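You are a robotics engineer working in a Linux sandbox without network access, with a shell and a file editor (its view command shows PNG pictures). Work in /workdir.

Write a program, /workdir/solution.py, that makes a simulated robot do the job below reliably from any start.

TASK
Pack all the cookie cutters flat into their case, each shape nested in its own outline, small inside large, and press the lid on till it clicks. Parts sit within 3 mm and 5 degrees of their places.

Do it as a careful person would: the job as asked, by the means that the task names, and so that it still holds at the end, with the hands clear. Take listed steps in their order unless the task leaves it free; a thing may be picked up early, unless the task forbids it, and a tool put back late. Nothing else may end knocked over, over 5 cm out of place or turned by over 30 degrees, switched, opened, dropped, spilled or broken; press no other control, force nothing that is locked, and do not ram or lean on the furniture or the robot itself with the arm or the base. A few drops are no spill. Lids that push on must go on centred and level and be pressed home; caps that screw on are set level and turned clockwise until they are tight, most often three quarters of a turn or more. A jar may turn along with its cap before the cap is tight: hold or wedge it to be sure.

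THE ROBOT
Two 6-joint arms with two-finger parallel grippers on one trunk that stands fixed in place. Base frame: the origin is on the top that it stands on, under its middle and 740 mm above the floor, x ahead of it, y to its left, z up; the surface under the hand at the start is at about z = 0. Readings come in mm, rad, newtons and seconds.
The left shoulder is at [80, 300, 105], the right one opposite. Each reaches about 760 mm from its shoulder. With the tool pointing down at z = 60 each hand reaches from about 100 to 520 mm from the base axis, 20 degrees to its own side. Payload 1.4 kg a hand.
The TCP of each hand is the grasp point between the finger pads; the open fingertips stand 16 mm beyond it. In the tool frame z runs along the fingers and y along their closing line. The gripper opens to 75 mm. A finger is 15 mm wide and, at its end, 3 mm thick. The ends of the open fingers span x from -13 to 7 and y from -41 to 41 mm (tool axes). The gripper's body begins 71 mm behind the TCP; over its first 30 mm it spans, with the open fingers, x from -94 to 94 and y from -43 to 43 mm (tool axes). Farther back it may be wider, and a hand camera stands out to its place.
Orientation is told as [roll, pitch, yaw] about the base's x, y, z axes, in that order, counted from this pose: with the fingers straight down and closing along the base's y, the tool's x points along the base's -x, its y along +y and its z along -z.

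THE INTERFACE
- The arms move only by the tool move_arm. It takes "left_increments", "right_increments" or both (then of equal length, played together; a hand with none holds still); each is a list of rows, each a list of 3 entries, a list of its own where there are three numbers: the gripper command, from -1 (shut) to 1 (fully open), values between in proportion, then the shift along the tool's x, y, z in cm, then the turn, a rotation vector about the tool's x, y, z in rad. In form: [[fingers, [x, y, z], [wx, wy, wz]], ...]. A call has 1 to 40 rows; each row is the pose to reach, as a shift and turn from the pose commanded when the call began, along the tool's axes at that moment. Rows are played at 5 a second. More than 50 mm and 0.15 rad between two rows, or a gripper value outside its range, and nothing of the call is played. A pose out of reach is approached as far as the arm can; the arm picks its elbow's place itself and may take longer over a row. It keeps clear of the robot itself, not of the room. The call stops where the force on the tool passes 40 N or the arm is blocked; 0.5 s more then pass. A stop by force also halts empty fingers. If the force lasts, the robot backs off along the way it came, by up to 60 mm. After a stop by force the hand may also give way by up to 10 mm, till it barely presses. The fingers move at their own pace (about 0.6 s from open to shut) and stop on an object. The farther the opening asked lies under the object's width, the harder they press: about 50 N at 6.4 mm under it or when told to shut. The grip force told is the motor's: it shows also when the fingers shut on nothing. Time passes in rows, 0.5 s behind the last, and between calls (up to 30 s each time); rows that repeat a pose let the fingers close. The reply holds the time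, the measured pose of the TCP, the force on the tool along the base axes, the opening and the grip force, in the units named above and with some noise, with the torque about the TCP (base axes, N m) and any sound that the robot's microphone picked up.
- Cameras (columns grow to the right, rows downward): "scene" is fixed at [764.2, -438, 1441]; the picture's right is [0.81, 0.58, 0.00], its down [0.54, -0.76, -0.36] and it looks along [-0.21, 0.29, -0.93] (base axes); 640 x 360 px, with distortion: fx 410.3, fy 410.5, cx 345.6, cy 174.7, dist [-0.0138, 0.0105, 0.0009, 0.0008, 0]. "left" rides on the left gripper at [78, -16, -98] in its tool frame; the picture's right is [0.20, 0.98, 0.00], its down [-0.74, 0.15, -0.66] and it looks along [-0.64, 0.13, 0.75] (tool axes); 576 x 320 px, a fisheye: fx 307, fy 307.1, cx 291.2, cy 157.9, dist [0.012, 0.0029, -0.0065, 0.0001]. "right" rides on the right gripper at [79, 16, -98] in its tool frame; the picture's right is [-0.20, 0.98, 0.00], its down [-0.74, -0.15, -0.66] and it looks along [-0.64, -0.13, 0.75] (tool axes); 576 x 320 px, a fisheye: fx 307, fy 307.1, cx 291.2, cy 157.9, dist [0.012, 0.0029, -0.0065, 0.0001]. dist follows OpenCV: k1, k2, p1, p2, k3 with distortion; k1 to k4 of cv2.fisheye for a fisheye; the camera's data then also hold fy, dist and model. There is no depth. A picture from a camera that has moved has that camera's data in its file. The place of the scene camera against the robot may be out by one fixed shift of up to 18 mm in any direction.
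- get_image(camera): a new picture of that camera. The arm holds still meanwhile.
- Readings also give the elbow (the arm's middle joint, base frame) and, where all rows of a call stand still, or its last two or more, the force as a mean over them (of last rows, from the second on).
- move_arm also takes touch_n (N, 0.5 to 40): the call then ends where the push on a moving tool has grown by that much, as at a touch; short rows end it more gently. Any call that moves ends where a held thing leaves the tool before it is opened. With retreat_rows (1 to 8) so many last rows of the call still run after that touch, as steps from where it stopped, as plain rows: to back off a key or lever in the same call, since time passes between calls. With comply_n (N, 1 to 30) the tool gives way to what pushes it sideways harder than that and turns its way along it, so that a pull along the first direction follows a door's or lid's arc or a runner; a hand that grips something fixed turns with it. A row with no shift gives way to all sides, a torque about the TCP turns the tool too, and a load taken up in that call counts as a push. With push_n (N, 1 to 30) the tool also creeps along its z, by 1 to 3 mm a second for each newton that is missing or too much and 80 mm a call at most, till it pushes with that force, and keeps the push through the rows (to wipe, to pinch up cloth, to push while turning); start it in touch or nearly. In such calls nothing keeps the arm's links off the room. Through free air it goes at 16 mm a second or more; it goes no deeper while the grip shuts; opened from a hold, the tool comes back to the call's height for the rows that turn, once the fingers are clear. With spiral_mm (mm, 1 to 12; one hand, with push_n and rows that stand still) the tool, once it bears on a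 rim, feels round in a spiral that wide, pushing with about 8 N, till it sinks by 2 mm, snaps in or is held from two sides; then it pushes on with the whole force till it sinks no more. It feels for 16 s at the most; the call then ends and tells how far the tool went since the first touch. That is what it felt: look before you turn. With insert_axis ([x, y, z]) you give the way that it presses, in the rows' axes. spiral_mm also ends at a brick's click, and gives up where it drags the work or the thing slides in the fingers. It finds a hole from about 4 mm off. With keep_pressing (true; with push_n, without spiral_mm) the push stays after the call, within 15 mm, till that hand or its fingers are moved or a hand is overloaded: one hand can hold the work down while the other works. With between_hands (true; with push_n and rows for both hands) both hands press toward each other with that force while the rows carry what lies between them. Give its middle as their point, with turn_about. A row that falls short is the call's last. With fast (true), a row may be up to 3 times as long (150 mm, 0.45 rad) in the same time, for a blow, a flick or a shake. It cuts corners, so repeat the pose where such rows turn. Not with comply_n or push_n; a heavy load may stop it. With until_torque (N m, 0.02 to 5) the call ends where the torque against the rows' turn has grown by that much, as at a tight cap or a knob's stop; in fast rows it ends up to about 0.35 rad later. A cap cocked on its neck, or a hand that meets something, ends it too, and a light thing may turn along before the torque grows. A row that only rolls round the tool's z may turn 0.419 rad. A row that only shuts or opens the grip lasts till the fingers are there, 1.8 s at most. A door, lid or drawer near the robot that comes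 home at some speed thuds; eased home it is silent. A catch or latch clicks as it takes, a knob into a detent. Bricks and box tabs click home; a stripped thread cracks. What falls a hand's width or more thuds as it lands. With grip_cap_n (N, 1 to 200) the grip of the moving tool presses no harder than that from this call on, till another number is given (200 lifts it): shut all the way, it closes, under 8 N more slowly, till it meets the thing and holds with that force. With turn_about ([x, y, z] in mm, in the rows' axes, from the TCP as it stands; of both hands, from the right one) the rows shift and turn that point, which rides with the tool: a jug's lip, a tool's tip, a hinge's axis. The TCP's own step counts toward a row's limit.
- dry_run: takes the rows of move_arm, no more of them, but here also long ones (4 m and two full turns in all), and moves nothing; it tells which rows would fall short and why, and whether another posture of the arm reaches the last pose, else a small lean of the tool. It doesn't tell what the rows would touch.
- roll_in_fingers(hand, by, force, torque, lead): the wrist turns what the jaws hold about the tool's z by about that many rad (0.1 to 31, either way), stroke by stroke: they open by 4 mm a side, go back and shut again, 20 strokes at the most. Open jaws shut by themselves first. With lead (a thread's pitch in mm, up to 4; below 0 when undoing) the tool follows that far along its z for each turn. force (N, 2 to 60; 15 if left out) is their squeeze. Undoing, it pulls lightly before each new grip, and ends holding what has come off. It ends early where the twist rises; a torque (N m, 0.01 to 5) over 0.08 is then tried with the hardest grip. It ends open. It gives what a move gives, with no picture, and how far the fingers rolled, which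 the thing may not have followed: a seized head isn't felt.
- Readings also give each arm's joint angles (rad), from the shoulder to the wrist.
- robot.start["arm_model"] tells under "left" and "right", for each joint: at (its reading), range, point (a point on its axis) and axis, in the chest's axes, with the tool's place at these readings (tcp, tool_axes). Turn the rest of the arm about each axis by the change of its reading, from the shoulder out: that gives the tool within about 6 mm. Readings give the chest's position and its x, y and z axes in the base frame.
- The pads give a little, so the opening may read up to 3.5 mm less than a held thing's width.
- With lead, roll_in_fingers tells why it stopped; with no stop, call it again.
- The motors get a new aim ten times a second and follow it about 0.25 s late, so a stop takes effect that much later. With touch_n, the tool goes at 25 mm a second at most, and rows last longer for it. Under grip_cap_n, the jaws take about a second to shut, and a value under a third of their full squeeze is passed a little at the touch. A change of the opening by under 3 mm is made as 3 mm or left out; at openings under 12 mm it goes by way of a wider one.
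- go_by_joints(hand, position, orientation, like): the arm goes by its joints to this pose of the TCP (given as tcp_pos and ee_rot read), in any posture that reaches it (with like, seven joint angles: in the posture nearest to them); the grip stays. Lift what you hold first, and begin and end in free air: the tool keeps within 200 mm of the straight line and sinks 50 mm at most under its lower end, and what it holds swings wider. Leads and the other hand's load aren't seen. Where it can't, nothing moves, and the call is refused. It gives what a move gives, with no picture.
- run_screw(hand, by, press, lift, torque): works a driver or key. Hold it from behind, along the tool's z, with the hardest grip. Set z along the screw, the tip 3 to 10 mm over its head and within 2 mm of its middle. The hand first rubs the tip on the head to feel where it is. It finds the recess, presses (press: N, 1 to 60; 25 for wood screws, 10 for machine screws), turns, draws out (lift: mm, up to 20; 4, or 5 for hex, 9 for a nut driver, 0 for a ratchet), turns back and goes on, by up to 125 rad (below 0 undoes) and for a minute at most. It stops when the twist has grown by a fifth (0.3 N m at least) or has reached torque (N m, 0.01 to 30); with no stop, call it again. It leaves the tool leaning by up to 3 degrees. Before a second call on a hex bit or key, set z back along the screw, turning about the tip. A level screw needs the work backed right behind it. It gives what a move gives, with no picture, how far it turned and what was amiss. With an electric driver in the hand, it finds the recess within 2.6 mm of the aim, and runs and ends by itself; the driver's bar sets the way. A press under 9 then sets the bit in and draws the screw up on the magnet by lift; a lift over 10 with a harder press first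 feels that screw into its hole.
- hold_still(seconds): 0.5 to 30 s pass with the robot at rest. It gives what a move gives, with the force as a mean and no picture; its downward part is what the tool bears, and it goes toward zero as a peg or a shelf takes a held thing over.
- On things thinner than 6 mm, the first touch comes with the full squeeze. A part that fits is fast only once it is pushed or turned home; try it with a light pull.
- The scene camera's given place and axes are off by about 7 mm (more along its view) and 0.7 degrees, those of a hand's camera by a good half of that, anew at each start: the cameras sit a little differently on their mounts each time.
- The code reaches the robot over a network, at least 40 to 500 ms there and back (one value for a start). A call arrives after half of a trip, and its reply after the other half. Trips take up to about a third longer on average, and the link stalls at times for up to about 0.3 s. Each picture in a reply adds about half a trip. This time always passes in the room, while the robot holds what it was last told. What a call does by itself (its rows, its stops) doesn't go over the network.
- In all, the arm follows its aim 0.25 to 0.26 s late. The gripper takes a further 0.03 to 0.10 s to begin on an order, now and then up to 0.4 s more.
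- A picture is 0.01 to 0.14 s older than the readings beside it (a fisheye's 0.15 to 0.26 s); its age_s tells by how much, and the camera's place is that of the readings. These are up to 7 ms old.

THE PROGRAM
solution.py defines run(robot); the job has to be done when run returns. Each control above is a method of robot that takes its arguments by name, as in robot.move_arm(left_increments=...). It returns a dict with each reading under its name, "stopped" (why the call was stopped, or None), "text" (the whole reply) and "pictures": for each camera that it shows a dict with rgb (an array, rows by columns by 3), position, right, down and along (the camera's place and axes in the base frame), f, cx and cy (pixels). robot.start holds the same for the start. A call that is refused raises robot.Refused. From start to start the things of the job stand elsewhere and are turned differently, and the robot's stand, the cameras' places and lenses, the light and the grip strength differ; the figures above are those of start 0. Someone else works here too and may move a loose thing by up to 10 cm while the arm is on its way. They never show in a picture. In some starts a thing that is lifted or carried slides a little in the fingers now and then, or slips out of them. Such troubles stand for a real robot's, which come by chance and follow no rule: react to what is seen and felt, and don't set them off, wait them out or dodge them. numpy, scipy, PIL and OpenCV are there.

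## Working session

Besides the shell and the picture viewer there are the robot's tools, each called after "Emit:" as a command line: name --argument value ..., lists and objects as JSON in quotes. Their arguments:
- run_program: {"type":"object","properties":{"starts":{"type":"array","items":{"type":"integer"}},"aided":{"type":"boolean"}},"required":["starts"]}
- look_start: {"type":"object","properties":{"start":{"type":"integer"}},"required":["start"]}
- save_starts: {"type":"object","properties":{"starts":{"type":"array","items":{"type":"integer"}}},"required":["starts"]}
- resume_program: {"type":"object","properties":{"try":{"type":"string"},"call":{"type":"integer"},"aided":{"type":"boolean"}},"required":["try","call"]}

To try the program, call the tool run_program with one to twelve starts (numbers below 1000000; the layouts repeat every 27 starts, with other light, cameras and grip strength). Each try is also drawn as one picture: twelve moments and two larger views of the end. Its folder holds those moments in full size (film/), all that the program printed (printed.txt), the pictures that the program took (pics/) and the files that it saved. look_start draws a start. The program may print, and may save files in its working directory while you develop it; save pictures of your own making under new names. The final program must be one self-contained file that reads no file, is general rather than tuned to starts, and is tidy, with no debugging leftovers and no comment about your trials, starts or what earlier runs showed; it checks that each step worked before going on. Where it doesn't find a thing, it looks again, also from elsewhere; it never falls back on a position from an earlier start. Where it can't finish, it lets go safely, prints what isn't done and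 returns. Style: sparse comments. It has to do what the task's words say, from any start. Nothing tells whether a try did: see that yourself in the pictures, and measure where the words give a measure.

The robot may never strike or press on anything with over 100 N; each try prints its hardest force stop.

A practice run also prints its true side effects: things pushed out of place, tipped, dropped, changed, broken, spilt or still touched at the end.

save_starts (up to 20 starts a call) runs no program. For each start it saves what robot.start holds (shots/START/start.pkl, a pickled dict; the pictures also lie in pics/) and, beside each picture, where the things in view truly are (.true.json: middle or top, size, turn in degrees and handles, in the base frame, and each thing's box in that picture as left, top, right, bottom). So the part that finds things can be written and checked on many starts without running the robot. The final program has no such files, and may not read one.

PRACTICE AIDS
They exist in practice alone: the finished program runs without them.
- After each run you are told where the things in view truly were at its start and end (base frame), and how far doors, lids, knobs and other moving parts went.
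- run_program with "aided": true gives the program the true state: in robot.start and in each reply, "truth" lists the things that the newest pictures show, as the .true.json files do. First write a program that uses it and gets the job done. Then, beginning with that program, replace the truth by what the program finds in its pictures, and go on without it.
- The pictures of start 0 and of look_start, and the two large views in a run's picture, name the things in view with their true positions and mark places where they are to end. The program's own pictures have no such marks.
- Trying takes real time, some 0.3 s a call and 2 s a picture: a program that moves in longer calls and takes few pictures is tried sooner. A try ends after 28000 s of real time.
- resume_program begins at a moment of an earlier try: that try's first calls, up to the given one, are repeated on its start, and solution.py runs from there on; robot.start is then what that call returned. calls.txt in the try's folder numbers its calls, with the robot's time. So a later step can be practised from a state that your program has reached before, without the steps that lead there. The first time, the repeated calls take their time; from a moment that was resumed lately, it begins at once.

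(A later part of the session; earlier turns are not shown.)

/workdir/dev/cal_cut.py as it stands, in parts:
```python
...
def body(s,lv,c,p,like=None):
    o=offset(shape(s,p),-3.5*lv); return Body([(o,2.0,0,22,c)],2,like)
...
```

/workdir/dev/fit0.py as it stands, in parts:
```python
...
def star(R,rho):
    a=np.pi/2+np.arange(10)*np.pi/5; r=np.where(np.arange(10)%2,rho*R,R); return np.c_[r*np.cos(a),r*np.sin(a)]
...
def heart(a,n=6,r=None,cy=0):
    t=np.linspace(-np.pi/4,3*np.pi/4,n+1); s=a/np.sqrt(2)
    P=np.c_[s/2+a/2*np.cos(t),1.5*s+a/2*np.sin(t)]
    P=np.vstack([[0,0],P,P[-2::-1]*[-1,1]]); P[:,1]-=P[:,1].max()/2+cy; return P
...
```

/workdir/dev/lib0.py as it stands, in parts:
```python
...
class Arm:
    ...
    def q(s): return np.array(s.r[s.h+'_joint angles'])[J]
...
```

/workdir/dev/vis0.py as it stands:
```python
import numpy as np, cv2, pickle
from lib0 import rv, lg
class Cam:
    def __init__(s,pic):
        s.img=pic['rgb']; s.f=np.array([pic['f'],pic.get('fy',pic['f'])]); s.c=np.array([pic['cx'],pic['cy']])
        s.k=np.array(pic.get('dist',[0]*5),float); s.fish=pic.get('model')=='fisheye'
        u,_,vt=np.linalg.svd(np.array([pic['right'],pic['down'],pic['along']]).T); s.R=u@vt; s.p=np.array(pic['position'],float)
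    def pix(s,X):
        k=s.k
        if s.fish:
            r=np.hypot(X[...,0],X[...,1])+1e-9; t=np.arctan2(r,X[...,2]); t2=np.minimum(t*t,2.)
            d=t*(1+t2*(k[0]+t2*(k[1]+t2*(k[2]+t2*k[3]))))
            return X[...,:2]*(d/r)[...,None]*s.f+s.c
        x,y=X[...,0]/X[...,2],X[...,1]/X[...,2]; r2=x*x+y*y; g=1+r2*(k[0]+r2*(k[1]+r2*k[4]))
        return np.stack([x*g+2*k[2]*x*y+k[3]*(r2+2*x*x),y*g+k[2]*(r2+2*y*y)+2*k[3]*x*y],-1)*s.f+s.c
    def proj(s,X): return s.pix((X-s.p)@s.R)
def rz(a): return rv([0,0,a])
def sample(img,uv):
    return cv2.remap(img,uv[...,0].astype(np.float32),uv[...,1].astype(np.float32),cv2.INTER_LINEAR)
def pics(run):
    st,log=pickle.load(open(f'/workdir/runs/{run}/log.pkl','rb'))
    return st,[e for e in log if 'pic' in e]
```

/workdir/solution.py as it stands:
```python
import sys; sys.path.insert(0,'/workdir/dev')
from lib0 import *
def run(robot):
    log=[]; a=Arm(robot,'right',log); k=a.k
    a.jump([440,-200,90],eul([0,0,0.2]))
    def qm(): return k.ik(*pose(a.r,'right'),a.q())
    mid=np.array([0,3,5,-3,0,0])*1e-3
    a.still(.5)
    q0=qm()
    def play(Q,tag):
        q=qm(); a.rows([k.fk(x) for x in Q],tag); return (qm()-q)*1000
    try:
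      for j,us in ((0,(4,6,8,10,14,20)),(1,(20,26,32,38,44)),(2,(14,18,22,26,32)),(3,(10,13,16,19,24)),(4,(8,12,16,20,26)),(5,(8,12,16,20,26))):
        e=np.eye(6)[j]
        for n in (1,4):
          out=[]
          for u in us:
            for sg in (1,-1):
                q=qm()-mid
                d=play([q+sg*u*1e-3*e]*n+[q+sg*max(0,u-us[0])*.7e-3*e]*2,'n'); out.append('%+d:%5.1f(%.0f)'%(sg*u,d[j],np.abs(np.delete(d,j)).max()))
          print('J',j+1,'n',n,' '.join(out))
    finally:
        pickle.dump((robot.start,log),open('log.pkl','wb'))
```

```bash
cd /workdir; mkdir -p src
cat > src/10_head.py <<'E'
"""Packs nested cookie cutters into their case and presses the lid on.

Lengths are in mm, angles in rad. Poses are 4x4 matrices.
"""
import itertools

import cv2
import numpy as np
from scipy.spatial.transform import Rotation

PI = np.pi
UP = np.array([0., 0., 1.])


class Trouble(Exception):
    """A step did not work."""


# ---------------------------------------------------------------- geometry

def pose(p=(0, 0, 0), turn=(0, 0, 0)):
    T = np.eye(4)
    T[:3, :3] = cv2.Rodrigues(np.array(turn, float))[0]
    T[:3, 3] = p
    return T


def flat(x, y, yaw=0., z=0.):
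    return pose((x, y, z), (0, 0, yaw))


def inv(T):
    out = np.eye(4)
    out[:3, :3] = T[:3, :3].T
    out[:3, 3] = -T[:3, 3] @ T[:3, :3]
    return out


def apply(T, X):
    return np.asarray(X, float) @ T[:3, :3].T + T[:3, 3]


def turn_of(T):
    return Rotation.from_matrix(T[:3, :3]).as_rotvec()


def twist(T):
    return np.r_[T[:3, 3], turn_of(T)]


def yaw_of(T):
    return np.arctan2(T[1, 0] - T[0, 1], T[0, 0] + T[1, 1])


def tilt_of(T):
    return np.arccos(np.clip(T[2, 2], -1, 1))


def levelled(T, z=0.):
    return flat(T[0, 3], T[1, 3], yaw_of(T), z)


def raised(T, dz):
    return pose((0, 0, dz)) @ T


def gap(A, B):
    """Distance and angle between two poses."""
    d = twist(inv(A) @ B)
    return norm(d[:3]), norm(d[3:])


def blend(A, B, s):
    T = A @ pose(turn=s * turn_of(inv(A) @ B))
    T[:3, 3] = A[:3, 3] + s * (B[:3, 3] - A[:3, 3])
    return T


def wrap(a, period=2 * PI):
    return (a + period / 2) % period - period / 2


def norm(v):
    return np.linalg.norm(v, axis=-1)


def unit(v):
    return v / (norm(v)[..., None] + 1e-12)


def dot(a, b):
    return (a * b).sum(-1)


def ramp(v, low, high):
    return np.clip((v - low) / (high - low), 0, 1)


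def circle(radius, count=24):
    a = np.arange(count) * 2 * PI / count
    return radius * np.c_[np.cos(a), np.sin(a)]


def square(half):
    return half * np.array([[1., 1], [-1, 1], [-1, -1], [1, -1]])


def grown(P, d):
    """A counter-clockwise polygon with its sides moved outward by d."""
    n = unit(np.roll(P, -1, 0) - P)[:, ::-1] * [1, -1]
    m = np.roll(n, 1, 0)
    return P + d * (n + m) / (1 + dot(n, m))[:, None]


E
cat > src/20_parts.py <<'E'
# ---------------------------------------------------------------- the parts

WALL, HEIGHT, NEST_STEP = 2., 22., 3.5
CASE_HALF, CASE_FLOOR, CASE_RIDGE, CASE_RIM = 96., 5., 10., 31.5
COLOURS = ('red', 'yellow', 'blue', 'white')
SIZES = ('large', 'medium', 'small', 'tiny')
POCKETS = {'star': (-45., 45.), 'heart': (45., 45.), 'round': (-45., -45.), 'square': (45., -45.)}
SYMMETRY = {'star': 5, 'heart': 1, 'round': 24, 'square': 4}


def large_outline(shape):
    if shape == 'star':
        return circle(32., 10)[:, ::-1] * [-1, 1] * np.tile([1, .59], 5)[:, None]
    if shape == 'heart':
        a = np.linspace(-PI / 4, 3 * PI / 4, 8)
        lobe = 17.4 * np.c_[np.cos(a), np.sin(a)] + [12.3, 9.75]
        return np.vstack([[0, -27.15], lobe, lobe[-2::-1] * [-1, 1]])
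    return circle(30.2) if shape == 'round' else square(25.5)


def likeness(rgb, colour):
    """How surely pixels are of a colour, from 0 to 1."""
    r, g, b = np.moveaxis(rgb, -1, 0)
    if colour == 'red':
        return ramp((r - g - .7 * np.abs(g - b)) / (r + 15), .2, .36)
    if colour == 'yellow':
        return ramp((np.minimum(g, .95 * r) - b - 2 * np.maximum(g - r, 0)) / (r + 15), .17, .3)
    if colour == 'blue':
        return ramp((b - (r + g) / 2) / (b + 15), .16, .3)
    return ramp((r + b - 1.9 * g) / (g + 15), -.12, 0) * ramp(g, 70, 130)


HUE = {'red': (1, -.6, -.6), 'yellow': (.5, .5, -1.2), 'blue': (-1.2, 0, 1),
       'white': (.5, 0, .5), 'brown': (-.33, -.33, -.33)}


class Body:
    """Upright walls, with sample points on the edges that a picture can show.

    A ring is (outline, wall, foot, top, colour, kind). The top of a 'thin'
    ring shows as one bright band; 'ridge' and 'box' rings show as outlines
    against what lies behind them, a box only on its outside.
    """

    def __init__(self, rings, spacing=2.5):
        rows, walls = [], []

        def along(P):
            e = np.roll(P, -1, 0) - P
            length = norm(e)
            count = np.maximum(1, np.round((length - 1.5) / spacing).astype(int))
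            i = np.repeat(np.arange(len(P)), count)
            f = np.concatenate([(np.arange(k) + .5) / k - .5 for k in count])
            t = unit(e)[i]
            p = P[i] + e[i] / 2 + t * (f * np.maximum(length[i] - 1.5, 0))[:, None]
            return p, t, t[:, ::-1] * [1, -1]

        def add(p, z, tangent, face, other, width=0.):
            zero = np.zeros((len(p), 1))
            vectors = [np.c_[v, zero] if v.ndim == 2 else zero + v for v in (tangent, face, other)]
            rows.append(np.c_[p, zero + z, np.hstack(vectors), zero + width, zero + HUE[colour]])

        for outline, wall, foot, top, colour, kind in rings:
            if kind == 'thin':
                p, t, n = along(grown(outline, -wall / 2))
                add(p, top, t, n, UP, wall)
                self.colour = colour
            for P, side in ((outline, 1), (grown(outline, -wall), -1)):
                walls.append(np.c_[P, np.roll(P, -1, 0) - P, np.tile([foot, top], (len(P), 1))])
                if kind == 'box' and side < 0:
                    continue
                p, t, n = along(P)
                add(p, foot, t, side * n, -UP)
                if kind != 'thin':
                    add(p, top, t, side * n, UP)
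                if side > 0:
                    n = unit(np.roll(P, -1, 0) - P)[:, ::-1] * [1, -1]
                    for z in np.arange(foot + 3, top - 3, 3.2):
                        add(P, z, UP, n, np.roll(n, 1, 0))
        rows = np.vstack(rows)
        self.points, self.tangent, self.face, self.other = np.split(rows[:, :12], 4, axis=1)
        self.width, self.hue = rows[:, 12], rows[:, 13:]
        self.start, self.run, self.span = np.split(np.vstack(walls), 3, axis=1)

    def hides(self, eye, X, beyond):
        """Whether a wall cuts the sight lines from eye to X, up to that share of their length."""
        D, w, e = X - eye, self.start - eye[:2], self.run
        det = np.outer(D[:, 0], e[:, 1]) - np.outer(D[:, 1], e[:, 0]) + 1e-9
        t = (w[:, 0] * e[:, 1] - w[:, 1] * e[:, 0]) / det
        u = (np.outer(D[:, 1], w[:, 0]) - np.outer(D[:, 0], w[:, 1])) / det
        z = eye[2] + t * D[:, 2:]
        return ((u >= 0) & (u <= 1) & (t > 0) & (t < beyond)
                & (z > self.span[:, 0]) & (z < self.span[:, 1])).any(1)

    def visible(self, eye):
        """The samples that show from eye, and the way out of the body across each."""
        V = eye - self.points
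        i = np.flatnonzero(((dot(V, self.face) > 0) != (dot(V, self.other) > 0)) | (self.width > 0))
        band, X = self.width[i] > 0, self.points[i]
        out = unit(np.cross(self.tangent[i], V[i]))
        out *= np.sign(dot(out, self.face[i] + self.other[i] * ~band[:, None]))[:, None]
        ok = np.empty(len(i), bool)
        ok[band] = ~self.hides(eye, X[band], .995)
        ok[~band] = ~self.hides(eye, (X + .7 * out)[~band], 2) & ~self.hides(eye, X[~band], .97)
        return i[ok], out[ok]


def case_body():
    rings = [(grown(large_outline(shape), 4.7) + at, 2.9, CASE_FLOOR, CASE_RIDGE, 'brown', 'ridge')
             for shape, at in POCKETS.items()]
    return Body(rings + [(square(CASE_HALF), 3., 0., CASE_RIM, 'white', 'box')], 3.5)


def cutter_body(shape, level):
    outline = grown(large_outline(shape), -NEST_STEP * level)
    return Body([(outline, WALL, 0., HEIGHT, COLOURS[level], 'thin')], 2.)


E
cat > src/30_view.py <<'E'
# ---------------------------------------------------------------- pictures

BLUR = 1.15


class View:
    """A picture with its camera. Poses of things are told in the camera's frame."""

    def __init__(self, picture):
        self.rgb = np.asarray(picture['rgb'], np.float32)
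        self.size = np.array(self.rgb.shape[1::-1])
        self.focal = np.array([picture['f'], picture.get('fy', picture['f'])])
        self.centre = np.array([picture['cx'], picture['cy']])
        self.dist = np.r_[picture.get('dist', []), np.zeros(5)]
        self.fisheye = picture.get('model') == 'fisheye'
        u, _, vt = np.linalg.svd(np.array([picture[k] for k in ('right', 'down', 'along')]).T)
        self.told = pose(picture['position'])
        self.told[:3, :3] = u @ vt
        self.blocked = np.zeros(self.rgb.shape[:2], np.float32)

    def pixel(self, X):
        k = self.dist
        if self.fisheye:
            r = norm(X[..., :2]) + 1e-9
            a = np.arctan2(r, X[..., 2])
            s = np.minimum(a * a, 2.)
            a = a * (1 + s * (k[0] + s * (k[1] + s * (k[2] + s * k[3]))))
            return X[..., :2] * (a / r)[..., None] * self.focal + self.centre
        x, y = X[..., 0] / X[..., 2], X[..., 1] / X[..., 2]
        s = x * x + y * y
        g = 1 + s * (k[0] + s * (k[1] + s * k[4]))
        return np.stack([x * g + 2 * k[2] * x * y + k[3] * (s + 2 * x * x),
                         y * g + 2 * k[3] * x * y + k[2] * (s + 2 * y * y)], -1) * self.focal + self.centre

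    def ray(self, uv):
        m = (np.asarray(uv, float) - self.centre) / self.focal
        for _ in range(6):
            r = norm(m)[..., None] + 1e-9
            X = np.concatenate([m * np.sin(r) / r, np.cos(r)] if self.fisheye else [m, r * 0 + 1], -1)
            m = m + (uv - self.pixel(X)) / self.focal
        return unit(X)

    def on_plane(self, camera, uv, z):
        d = self.ray(uv) @ camera[:3, :3].T
        return camera[:3, 3] + d * (z - camera[2, 3]) / np.minimum(d[..., 2:], -1e-3)

    def inside(self, uv, margin=0):
        return ((uv > margin) & (uv < self.size - 1 - margin)).all(-1)

    def samples(self, body, T, others=()):
        """The body's edge samples in open view: numbers, pixels and outward normals."""
        i, out = body.visible(inv(T)[:3, 3])
        X = apply(T, body.points[i])
        uv = self.pixel(X)
        n = unit(self.pixel(X + .1 * body.tangent[i] @ T[:3, :3].T) - uv)[:, ::-1] * [1, -1]
        out = out @ T[:3, :3].T
        n *= np.sign(dot(self.pixel(X + .1 * out) - uv, n))[:, None]
        ok = self.inside(uv, 4)
        ok[ok] = self.blocked[uv[ok, 1].round().astype(int), uv[ok, 0].round().astype(int)] == 0
        for other, place in others:
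            back = inv(place)
            for side in (-1.3, 1.3):
                ok[ok] = ~other.hides(back[:3, 3], apply(back, (X + side * out)[ok]), .99)
        return i[ok], uv[ok], n[ok]

    def edges(self, body, T, reach, others=()):
        """Seeks each sample's edge along its normal, up to reach pixels away."""
        i, uv, n = self.samples(body, T, others)
        if len(i) < 8:
            return i[:0], uv[:0], n[:0], len(i)
        band = body.width[i] > 0
        side = apply(T, body.points[i] + body.face[i] * body.width[i, None] / 2)
        half = np.where(band, np.maximum(np.abs(dot(self.pixel(side) - uv, n)), .9), 0)
        shifts = np.arange(-reach - .5, reach + .51, .5)
        steps = np.arange(-reach - 7, reach + 7.01, .5)
        line = uv[:, None] + steps[:, None] * n[:, None]
        across = (n[:, ::-1] * [1, -1])[:, None]
        profile = sum(cv2.remap(self.rgb, (line + k * across).astype(np.float32), None, cv2.INTER_CUBIC,
                                borderMode=cv2.BORDER_REPLICATE) for k in (-1, 0, 1)) / 3
        slope = np.gradient(profile, .5, axis=1)
        x = (steps - shifts[:, None]).astype(np.float32)
        outer, inner = (np.exp(-.5 * ((x - h[:, None, None].astype(np.float32)) / BLUR) ** 2) @ slope / 2
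                        for h in (half, -half))
        overlap = np.exp(-(np.maximum(half, .9) / BLUR) ** 2)[:, None]
        power = dot(outer, outer)
        both = (power + dot(inner, inner) - 2 * overlap * dot(outer, inner)) / (1 - overlap ** 2)
        power = np.where(band[:, None], both, power)
        gate = ramp(-dot(outer, body.hue[i][:, None]) / np.sqrt(power + 1), 0, .33)
        if band.any():
            middle = profile[band, 13:-13]
            bright = likeness(middle, body.colour) * middle.max(-1)
            gate[band] = (bright / np.maximum(bright.max(1, keepdims=True), 50)) ** 3
        peak = (power[:, 1:-1] >= power[:, :-2]) & (power[:, 1:-1] > power[:, 2:])
        score = peak * (np.sqrt(power) * gate * np.exp(-.5 * (shifts / reach) ** 2))[:, 1:-1]
        j, k = score.argmax(1) + 1, np.arange(len(i))
        a, b, c = power[k, j - 1], power[k, j], power[k, j + 1]
        shift = shifts[j] + np.clip(.25 * (a - c) / (a - 2 * b + c - 1e-6), -.5, .5)
        ok = score.max(1) > 6
        return i[ok], (uv + shift[:, None] * n)[ok], n[ok], len(i)

    def fit(self, body, T, spread, reaches=(6, 4, 3, 2, 2), others=()):
        """Fits the body's pose to its edges, starting from T, which is good to spread in its own axes."""
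        start, prior = T, np.diag(1 / np.array(spread, float) ** 2)
        for reach in reaches:
            i, uv, n, count = self.edges(body, T, reach, others)
            if len(i) < 8:
                return Fit(start, 0., 0, prior)
            P = body.points[i]
            for _ in range(3):
                miss = dot(self.pixel(apply(T, P)) - uv, n)
                G = (dot(self.pixel(apply(T, P + .01 * np.eye(3)[:, None])) - uv, n) - miss).T / .01
                J = np.c_[G, np.cross(P, G)]
                weight = 1 / ((reach / 5) ** 2 + miss ** 2) / 2
                H = (J.T * weight) @ J + prior
                d = -np.linalg.solve(H, J.T @ (weight * miss) + prior @ twist(inv(start) @ T))
                T = T @ pose(d[:3], d[3:])
        good = int((np.abs(miss) < .7).sum())
        return Fit(T, good / count, good, H)

    def slide(self, body, T, reach, others=()):
        """T swung about the camera to where the body's outline meets most edges."""
        i, uv, n = self.samples(body, T, others)
        keep = (body.width[i] == 0) | (dot(inv(T)[:3, 3] - body.points[i], body.face[i]) < 0)
        i, uv, n = i[keep], uv[keep], n[keep]
        span = np.arange(-reach, reach + 1, 2.)
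        grid = np.stack(np.meshgrid(span, span), -1).reshape(-1, 2)
        score = np.zeros(len(grid))
        for hue in np.unique(body.hue[i], axis=0):
            k = (body.hue[i] == hue).all(1)
            plane = cv2.GaussianBlur(self.rgb @ -hue.astype(np.float32), (0, 0), 2)
            slope = np.dstack(np.gradient(plane)[::-1]) * (1 - self.blocked[..., None])
            seen = cv2.remap(slope, (uv[k][:, None] + grid).astype(np.float32), None, cv2.INTER_LINEAR)
            score += np.clip(dot(seen, n[k][:, None]), -8, 8).sum(0)
        middle = uv.mean(0) if len(uv) else self.centre
        return pose(turn=np.cross(self.ray(middle), self.ray(middle + grid[score.argmax()]))) @ T


class Fit:
    def __init__(self, place, share, count, information):
        self.place, self.share, self.count, self.information = place, share, count, information

    def good(self, share=.55, count=30):
        return self.share >= share and self.count >= count


E
cat > src/40_kin.py <<'E'
# ---------------------------------------------------------------- the arms

SHOULDER, UPPER_ARM, FOREARM, FOREARM_BEND, WRIST = 20., 264., 252.2, .2402, 73.9
TCP = np.array([44.1, 0., 166.3])
DOWN = pose(turn=(0, PI, 0))


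class Chain:
    """Kinematics of an arm, with the joints of both arms counted like those of the right one."""

    def __init__(self, start, side):
        model = start['arm_model'][side]
        self.base = np.array(start['chest position']) + np.r_[model['point'][0][:2], model['point'][1][2]]
        limits = np.array(model['range'])[[0, 1, 3, 4, 5, 6]] - np.array([0, 0, 0, 0, PI / 2, 0])[:, None]
        if side == 'left':
            limits[0] = -limits[0, ::-1]
        self.low, self.high = limits.T

    def joints(self, q):
        """Places of the elbow, the wrist's first joint and its middle."""
        a = np.array([q[1], q[1] + q[2] - FOREARM_BEND, q[1] + q[2] + q[3]])
        links = np.array([UPPER_ARM, FOREARM, WRIST])
        r = SHOULDER + np.cumsum(links * np.sin(a))
        return self.base + np.c_[r * np.cos(q[0]), r * np.sin(q[0]), np.cumsum(links * np.cos(a))]

    def forward(self, q):
        T = (pose(self.joints(q)[2], (0, 0, q[0])) @ pose(turn=(0, q[1] + q[2] + q[3], 0))
             @ pose(turn=(q[4], 0, 0)) @ pose(turn=(0, 0, q[5])))
        T[:3, 3] += T[:3, :3] @ TCP
        return T

    def inverse(self, T):
        """Joint angles for a pose; the elbow stays just short of straight where it is too far."""
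        w = apply(T, -TCP) - self.base
        swing = np.arctan2(w[1], w[0])
        M = flat(0, 0, -swing)[:3, :3] @ T[:3, :3]
        pitch = np.arctan2(M[0, 2], M[2, 2]) % (2 * PI)
        r, z = np.hypot(*w[:2]) - SHOULDER - WRIST * np.sin(pitch), w[2] - WRIST * np.cos(pitch)
        bend = np.arccos(np.clip((r * r + z * z - UPPER_ARM ** 2 - FOREARM ** 2) / (2 * UPPER_ARM * FOREARM), -1, 1))
        lift = np.arctan2(r, z) - np.arctan2(FOREARM * np.sin(bend), UPPER_ARM + FOREARM * np.cos(bend))
        return np.array([swing, lift, bend + FOREARM_BEND, pitch - lift - bend - FOREARM_BEND,
                         -np.arcsin(np.clip(M[1, 2], -1, 1)), np.arctan2(M[1, 0], M[1, 1])])

    def margin(self, q):
        """How far the joints stay from their ends and the elbow from straight."""
        return min((q - self.low).min(), (self.high - q).min(), (q[2] - FOREARM_BEND - .12) / 2)


def read_pose(reply, side):
    T = pose(reply[side + '_tcp_pos'])
    T[:3, :3] = Rotation.from_euler('xyz', reply[side + '_ee_rot']).as_matrix() @ DOWN[:3, :3]
    return T


E
cat > dev/build.sh <<'E'
#!/bin/bash
cd /workdir; cat src/[0-9]*.py > dev/sol.py; cp dev/sol.py solution.py
[ -n "$1" ] && cat "$@" >> solution.py
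python3 -m py_compile solution.py
E
chmod +x dev/build.sh; dev/build.sh; cat > dev/t_kin.py <<'E'
from sol import *
import pickle
np.set_printoptions(precision=2,suppress=True,linewidth=200)
E=[];M={'left':[],'right':[]}
for s in range(27):
    st=pickle.load(open(f'/workdir/shots/{s}/start.pkl','rb'))
    for h in M:
        c=Chain(st,h); m=st['arm_model'][h]; q=np.array(m['at'])[[0,1,3,4,5,6]]-[0,0,0,0,PI/2,0]
        if h=='left': q*=[-1,1,1,1,-1,-1]
        T=c.forward(q); E.append(np.r_[T[:3,3]-np.array(m['tcp'])-st['chest position'],1000*(c.inverse(T)-q),1000*(c.inverse(read_pose(st,h))-q)])
        p=st['pictures'][h]; M[h].append(np.r_[twist(inv(read_pose(st,h))@View(p).told)*[1,1,1,1000,1000,1000],p['f'],p['cx'],p['cy'],*p['rgb'].shape[:2]])
print(np.mean(E,0),np.std(E,0),sep='\n')
for h in M: print(np.mean(M[h],0),np.std(M[h],0),sep='\n')
print(np.array(M['right'])[:,6])
E
cd dev; python3 t_kin.py
```

```text
[-0.13  0.02  0.07  0.   -0.    0.   -0.   -0.    0.   -0.14  0.37 -0.23 -0.22 -0.07 -0.02]
[0.04 0.04 0.03 0.   0.   0.   0.   0.   0.   0.47 0.73 1.23 0.93 0.51 0.69]
[  78.46  -16.3   -97.94 -599.64 -487.58 1303.48  307.    291.2   157.9   320.    576.  ]
[0.93 0.38 0.98 1.15 1.34 0.87 0.   0.   0.   0.   0.  ]
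[  78.56   16.37  -97.45 -514.91 -632.11 1689.45  307.    291.2   157.9   320.    576.  ]
[0.62 0.53 0.15 1.27 1.26 0.88 0.   0.   0.   0.   0.  ]
[307. 307. 307. 307. 307. 307. 307. 307. 307. 307. 307. 307. 307. 307. 307. 307. 307. 307. 307. 307. 307. 307. 307. 307. 307. 307. 307.]
```

```bash
cd /workdir; ls -la . src dev runs; cat dev/build.sh
```

```text
.:
total 60
drwxr-xr-x  9 agent agent  4096 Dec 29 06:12 .
drwxr-xr-x 22 root  root   4096 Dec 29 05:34 ..
drwxr-xr-x  2 agent agent  4096 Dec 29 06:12 __pycache__
drwxr-xr-x  3 agent agent  4096 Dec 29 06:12 dev
drwxr-xr-x  2 agent agent  4096 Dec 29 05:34 pics
drwxr-xr-x  9 agent agent  4096 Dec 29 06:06 runs
drwxr-xr-x 29 agent agent  4096 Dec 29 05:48 shots
-rw-r--r--  1 agent agent 17612 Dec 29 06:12 solution.py
drwxr-xr-x  2 agent agent  4096 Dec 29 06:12 src
drwxr-xr-x  3 agent agent  4096 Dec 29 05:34 start0

dev:
total 80
drwxr-xr-x 3 agent agent  4096 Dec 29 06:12 .
drwxr-xr-x 9 agent agent  4096 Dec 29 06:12 ..
drwxr-xr-x 2 agent agent  4096 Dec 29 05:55 __pycache__
-rwxr-xr-x 1 agent agent   156 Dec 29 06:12 build.sh
-rw-r--r-- 1 agent agent  2551 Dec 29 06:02 cal_case.py
-rw-r--r-- 1 agent agent  2566 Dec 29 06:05 cal_cut.py
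-rw-r--r-- 1 agent agent  6565 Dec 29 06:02 fit0.py
-rw-r--r-- 1 agent agent  5998 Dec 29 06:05 fit1.py
-rw-r--r-- 1 agent agent  3873 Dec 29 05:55 lib0.py
-rw-r--r-- 1 agent agent   456 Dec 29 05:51 mont.py
-rw-r--r-- 1 agent agent   569 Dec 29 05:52 showlog.py
-rw-r--r-- 1 agent agent 17612 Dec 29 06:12 sol.py
-rw-r--r-- 1 agent agent   797 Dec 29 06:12 t_kin.py
-rw-r--r-- 1 agent agent  1191 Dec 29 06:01 vis0.py

runs:
total 36
drwxr-xr-x 9 agent agent 4096 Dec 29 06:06 .
drwxr-xr-x 9 agent agent 4096 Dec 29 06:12 ..
drwxr-xr-x 3 agent agent 4096 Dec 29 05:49 003_start7
drwxr-xr-x 4 agent agent 4096 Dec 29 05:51 004_start0
drwxr-xr-x 4 agent agent 4096 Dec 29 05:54 005_start0
drwxr-xr-x 4 agent agent 4096 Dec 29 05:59 006_start1
drwxr-xr-x 4 agent agent 4096 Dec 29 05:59 006_start24
drwxr-xr-x 4 agent agent 4096 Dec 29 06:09 007_start0
drwxr-xr-x 4 agent agent 4096 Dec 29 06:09 007_start2

src:
total 32
drwxr-xr-x 2 agent agent 4096 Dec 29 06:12 .
drwxr-xr-x 9 agent agent 4096 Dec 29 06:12 ..
-rw-r--r-- 1 agent agent 2219 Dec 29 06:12 10_head.py
-rw-r--r-- 1 agent agent 5397 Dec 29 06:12 20_parts.py
-rw-r--r-- 1 agent agent 7437 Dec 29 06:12 30_view.py
-rw-r--r-- 1 agent agent 2559 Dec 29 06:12 40_kin.py
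#!/bin/bash
cd /workdir; cat src/[0-9]*.py > dev/sol.py; cp dev/sol.py solution.py
[ -n "$1" ] && cat "$@" >> solution.py
python3 -m py_compile solution.py
```

```bash
cd /workdir; cat src/10_head.py src/20_parts.py
```

```text
"""Packs nested cookie cutters into their case and presses the lid on.

Lengths are in mm, angles in rad. Poses are 4x4 matrices.
"""
import itertools

import cv2
import numpy as np
from scipy.spatial.transform import Rotation

PI = np.pi
UP = np.array([0., 0., 1.])


class Trouble(Exception):
    """A step did not work."""


# ---------------------------------------------------------------- geometry

def pose(p=(0, 0, 0), turn=(0, 0, 0)):
    T = np.eye(4)
    T[:3, :3] = cv2.Rodrigues(np.array(turn, float))[0]
    T[:3, 3] = p
    return T


def flat(x, y, yaw=0., z=0.):
    return pose((x, y, z), (0, 0, yaw))


def inv(T):
    out = np.eye(4)
    out[:3, :3] = T[:3, :3].T
    out[:3, 3] = -T[:3, 3] @ T[:3, :3]
    return out


def apply(T, X):
    return np.asarray(X, float) @ T[:3, :3].T + T[:3, 3]


def turn_of(T):
    return Rotation.from_matrix(T[:3, :3]).as_rotvec()


def twist(T):
    return np.r_[T[:3, 3], turn_of(T)]


def yaw_of(T):
    return np.arctan2(T[1, 0] - T[0, 1], T[0, 0] + T[1, 1])


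def tilt_of(T):
    return np.arccos(np.clip(T[2, 2], -1, 1))


def levelled(T, z=0.):
    return flat(T[0, 3], T[1, 3], yaw_of(T), z)


def raised(T, dz):
    return pose((0, 0, dz)) @ T


def gap(A, B):
    """Distance and angle between two poses."""
    d = twist(inv(A) @ B)
    return norm(d[:3]), norm(d[3:])


def blend(A, B, s):
    T = A @ pose(turn=s * turn_of(inv(A) @ B))
    T[:3, 3] = A[:3, 3] + s * (B[:3, 3] - A[:3, 3])
    return T


def wrap(a, period=2 * PI):
    return (a + period / 2) % period - period / 2


def norm(v):
    return np.linalg.norm(v, axis=-1)


def unit(v):
    return v / (norm(v)[..., None] + 1e-12)


def dot(a, b):
    return (a * b).sum(-1)


def ramp(v, low, high):
    return np.clip((v - low) / (high - low), 0, 1)


def circle(radius, count=24):
    a = np.arange(count) * 2 * PI / count
    return radius * np.c_[np.cos(a), np.sin(a)]


def square(half):
    return half * np.array([[1., 1], [-1, 1], [-1, -1], [1, -1]])


def grown(P, d):
    """A counter-clockwise polygon with its sides moved outward by d."""
    n = unit(np.roll(P, -1, 0) - P)[:, ::-1] * [1, -1]
    m = np.roll(n, 1, 0)
    return P + d * (n + m) / (1 + dot(n, m))[:, None]


# ---------------------------------------------------------------- the parts

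WALL, HEIGHT, NEST_STEP = 2., 22., 3.5
CASE_HALF, CASE_FLOOR, CASE_RIDGE, CASE_RIM = 96., 5., 10., 31.5
COLOURS = ('red', 'yellow', 'blue', 'white')
SIZES = ('large', 'medium', 'small', 'tiny')
POCKETS = {'star': (-45., 45.), 'heart': (45., 45.), 'round': (-45., -45.), 'square': (45., -45.)}
SYMMETRY = {'star': 5, 'heart': 1, 'round': 24, 'square': 4}


def large_outline(shape):
    if shape == 'star':
        return circle(32., 10)[:, ::-1] * [-1, 1] * np.tile([1, .59], 5)[:, None]
    if shape == 'heart':
        a = np.linspace(-PI / 4, 3 * PI / 4, 8)
        lobe = 17.4 * np.c_[np.cos(a), np.sin(a)] + [12.3, 9.75]
        return np.vstack([[0, -27.15], lobe, lobe[-2::-1] * [-1, 1]])
    return circle(30.2) if shape == 'round' else square(25.5)


def likeness(rgb, colour):
    """How surely pixels are of a colour, from 0 to 1."""
    r, g, b = np.moveaxis(rgb, -1, 0)
    if colour == 'red':
        return ramp((r - g - .7 * np.abs(g - b)) / (r + 15), .2, .36)
    if colour == 'yellow':
        return ramp((np.minimum(g, .95 * r) - b - 2 * np.maximum(g - r, 0)) / (r + 15), .17, .3)
    if colour == 'blue':
        return ramp((b - (r + g) / 2) / (b + 15), .16, .3)
    return ramp((r + b - 1.9 * g) / (g + 15), -.12, 0) * ramp(g, 70, 130)


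HUE = {'red': (1, -.6, -.6), 'yellow': (.5, .5, -1.2), 'blue': (-1.2, 0, 1),
       'white': (.5, 0, .5), 'brown': (-.33, -.33, -.33)}


class Body:
    """Upright walls, with sample points on the edges that a picture can show.

    A ring is (outline, wall, foot, top, colour, kind). The top of a 'thin'
    ring shows as one bright band; 'ridge' and 'box' rings show as outlines
    against what lies behind them, a box only on its outside.
    """

    def __init__(self, rings, spacing=2.5):
        rows, walls = [], []

        def along(P):
            e = np.roll(P, -1, 0) - P
            length = norm(e)
            count = np.maximum(1, np.round((length - 1.5) / spacing).astype(int))
            i = np.repeat(np.arange(len(P)), count)
            f = np.concatenate([(np.arange(k) + .5) / k - .5 for k in count])
            t = unit(e)[i]
            p = P[i] + e[i] / 2 + t * (f * np.maximum(length[i] - 1.5, 0))[:, None]
            return p, t, t[:, ::-1] * [1, -1]

        def add(p, z, tangent, face, other, width=0.):
            zero = np.zeros((len(p), 1))
            vectors = [np.c_[v, zero] if v.ndim == 2 else zero + v for v in (tangent, face, other)]
            rows.append(np.c_[p, zero + z, np.hstack(vectors), zero + width, zero + HUE[colour]])

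        for outline, wall, foot, top, colour, kind in rings:
            if kind == 'thin':
                p, t, n = along(grown(outline, -wall / 2))
                add(p, top, t, n, UP, wall)
                self.colour = colour
            for P, side in ((outline, 1), (grown(outline, -wall), -1)):
                walls.append(np.c_[P, np.roll(P, -1, 0) - P, np.tile([foot, top], (len(P), 1))])
                if kind == 'box' and side < 0:
                    continue
                p, t, n = along(P)
                add(p, foot, t, side * n, -UP)
                if kind != 'thin':
                    add(p, top, t, side * n, UP)
                if side > 0:
                    n = unit(np.roll(P, -1, 0) - P)[:, ::-1] * [1, -1]
                    for z in np.arange(foot + 3, top - 3, 3.2):
                        add(P, z, UP, n, np.roll(n, 1, 0))
        rows = np.vstack(rows)
        self.points, self.tangent, self.face, self.other = np.split(rows[:, :12], 4, axis=1)
        self.width, self.hue = rows[:, 12], rows[:, 13:]
        self.start, self.run, self.span = np.split(np.vstack(walls), 3, axis=1)

    def hides(self, eye, X, beyond):
        """Whether a wall cuts the sight lines from eye to X, up to that share of their length."""
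        D, w, e = X - eye, self.start - eye[:2], self.run
        det = np.outer(D[:, 0], e[:, 1]) - np.outer(D[:, 1], e[:, 0]) + 1e-9
        t = (w[:, 0] * e[:, 1] - w[:, 1] * e[:, 0]) / det
        u = (np.outer(D[:, 1], w[:, 0]) - np.outer(D[:, 0], w[:, 1])) / det
        z = eye[2] + t * D[:, 2:]
        return ((u >= 0) & (u <= 1) & (t > 0) & (t < beyond)
                & (z > self.span[:, 0]) & (z < self.span[:, 1])).any(1)

    def visible(self, eye):
        """The samples that show from eye, and the way out of the body across each."""
        V = eye - self.points
        i = np.flatnonzero(((dot(V, self.face) > 0) != (dot(V, self.other) > 0)) | (self.width > 0))
        band, X = self.width[i] > 0, self.points[i]
        out = unit(np.cross(self.tangent[i], V[i]))
        out *= np.sign(dot(out, self.face[i] + self.other[i] * ~band[:, None]))[:, None]
        ok = np.empty(len(i), bool)
        ok[band] = ~self.hides(eye, X[band], .995)
        ok[~band] = ~self.hides(eye, (X + .7 * out)[~band], 2) & ~self.hides(eye, X[~band], .97)
        return i[ok], out[ok]


def case_body():
    rings = [(grown(large_outline(shape), 4.7) + at, 2.9, CASE_FLOOR, CASE_RIDGE, 'brown', 'ridge')
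             for shape, at in POCKETS.items()]
    return Body(rings + [(square(CASE_HALF), 3., 0., CASE_RIM, 'white', 'box')], 3.5)


def cutter_body(shape, level):
    outline = grown(large_outline(shape), -NEST_STEP * level)
    return Body([(outline, WALL, 0., HEIGHT, COLOURS[level], 'thin')], 2.)
```

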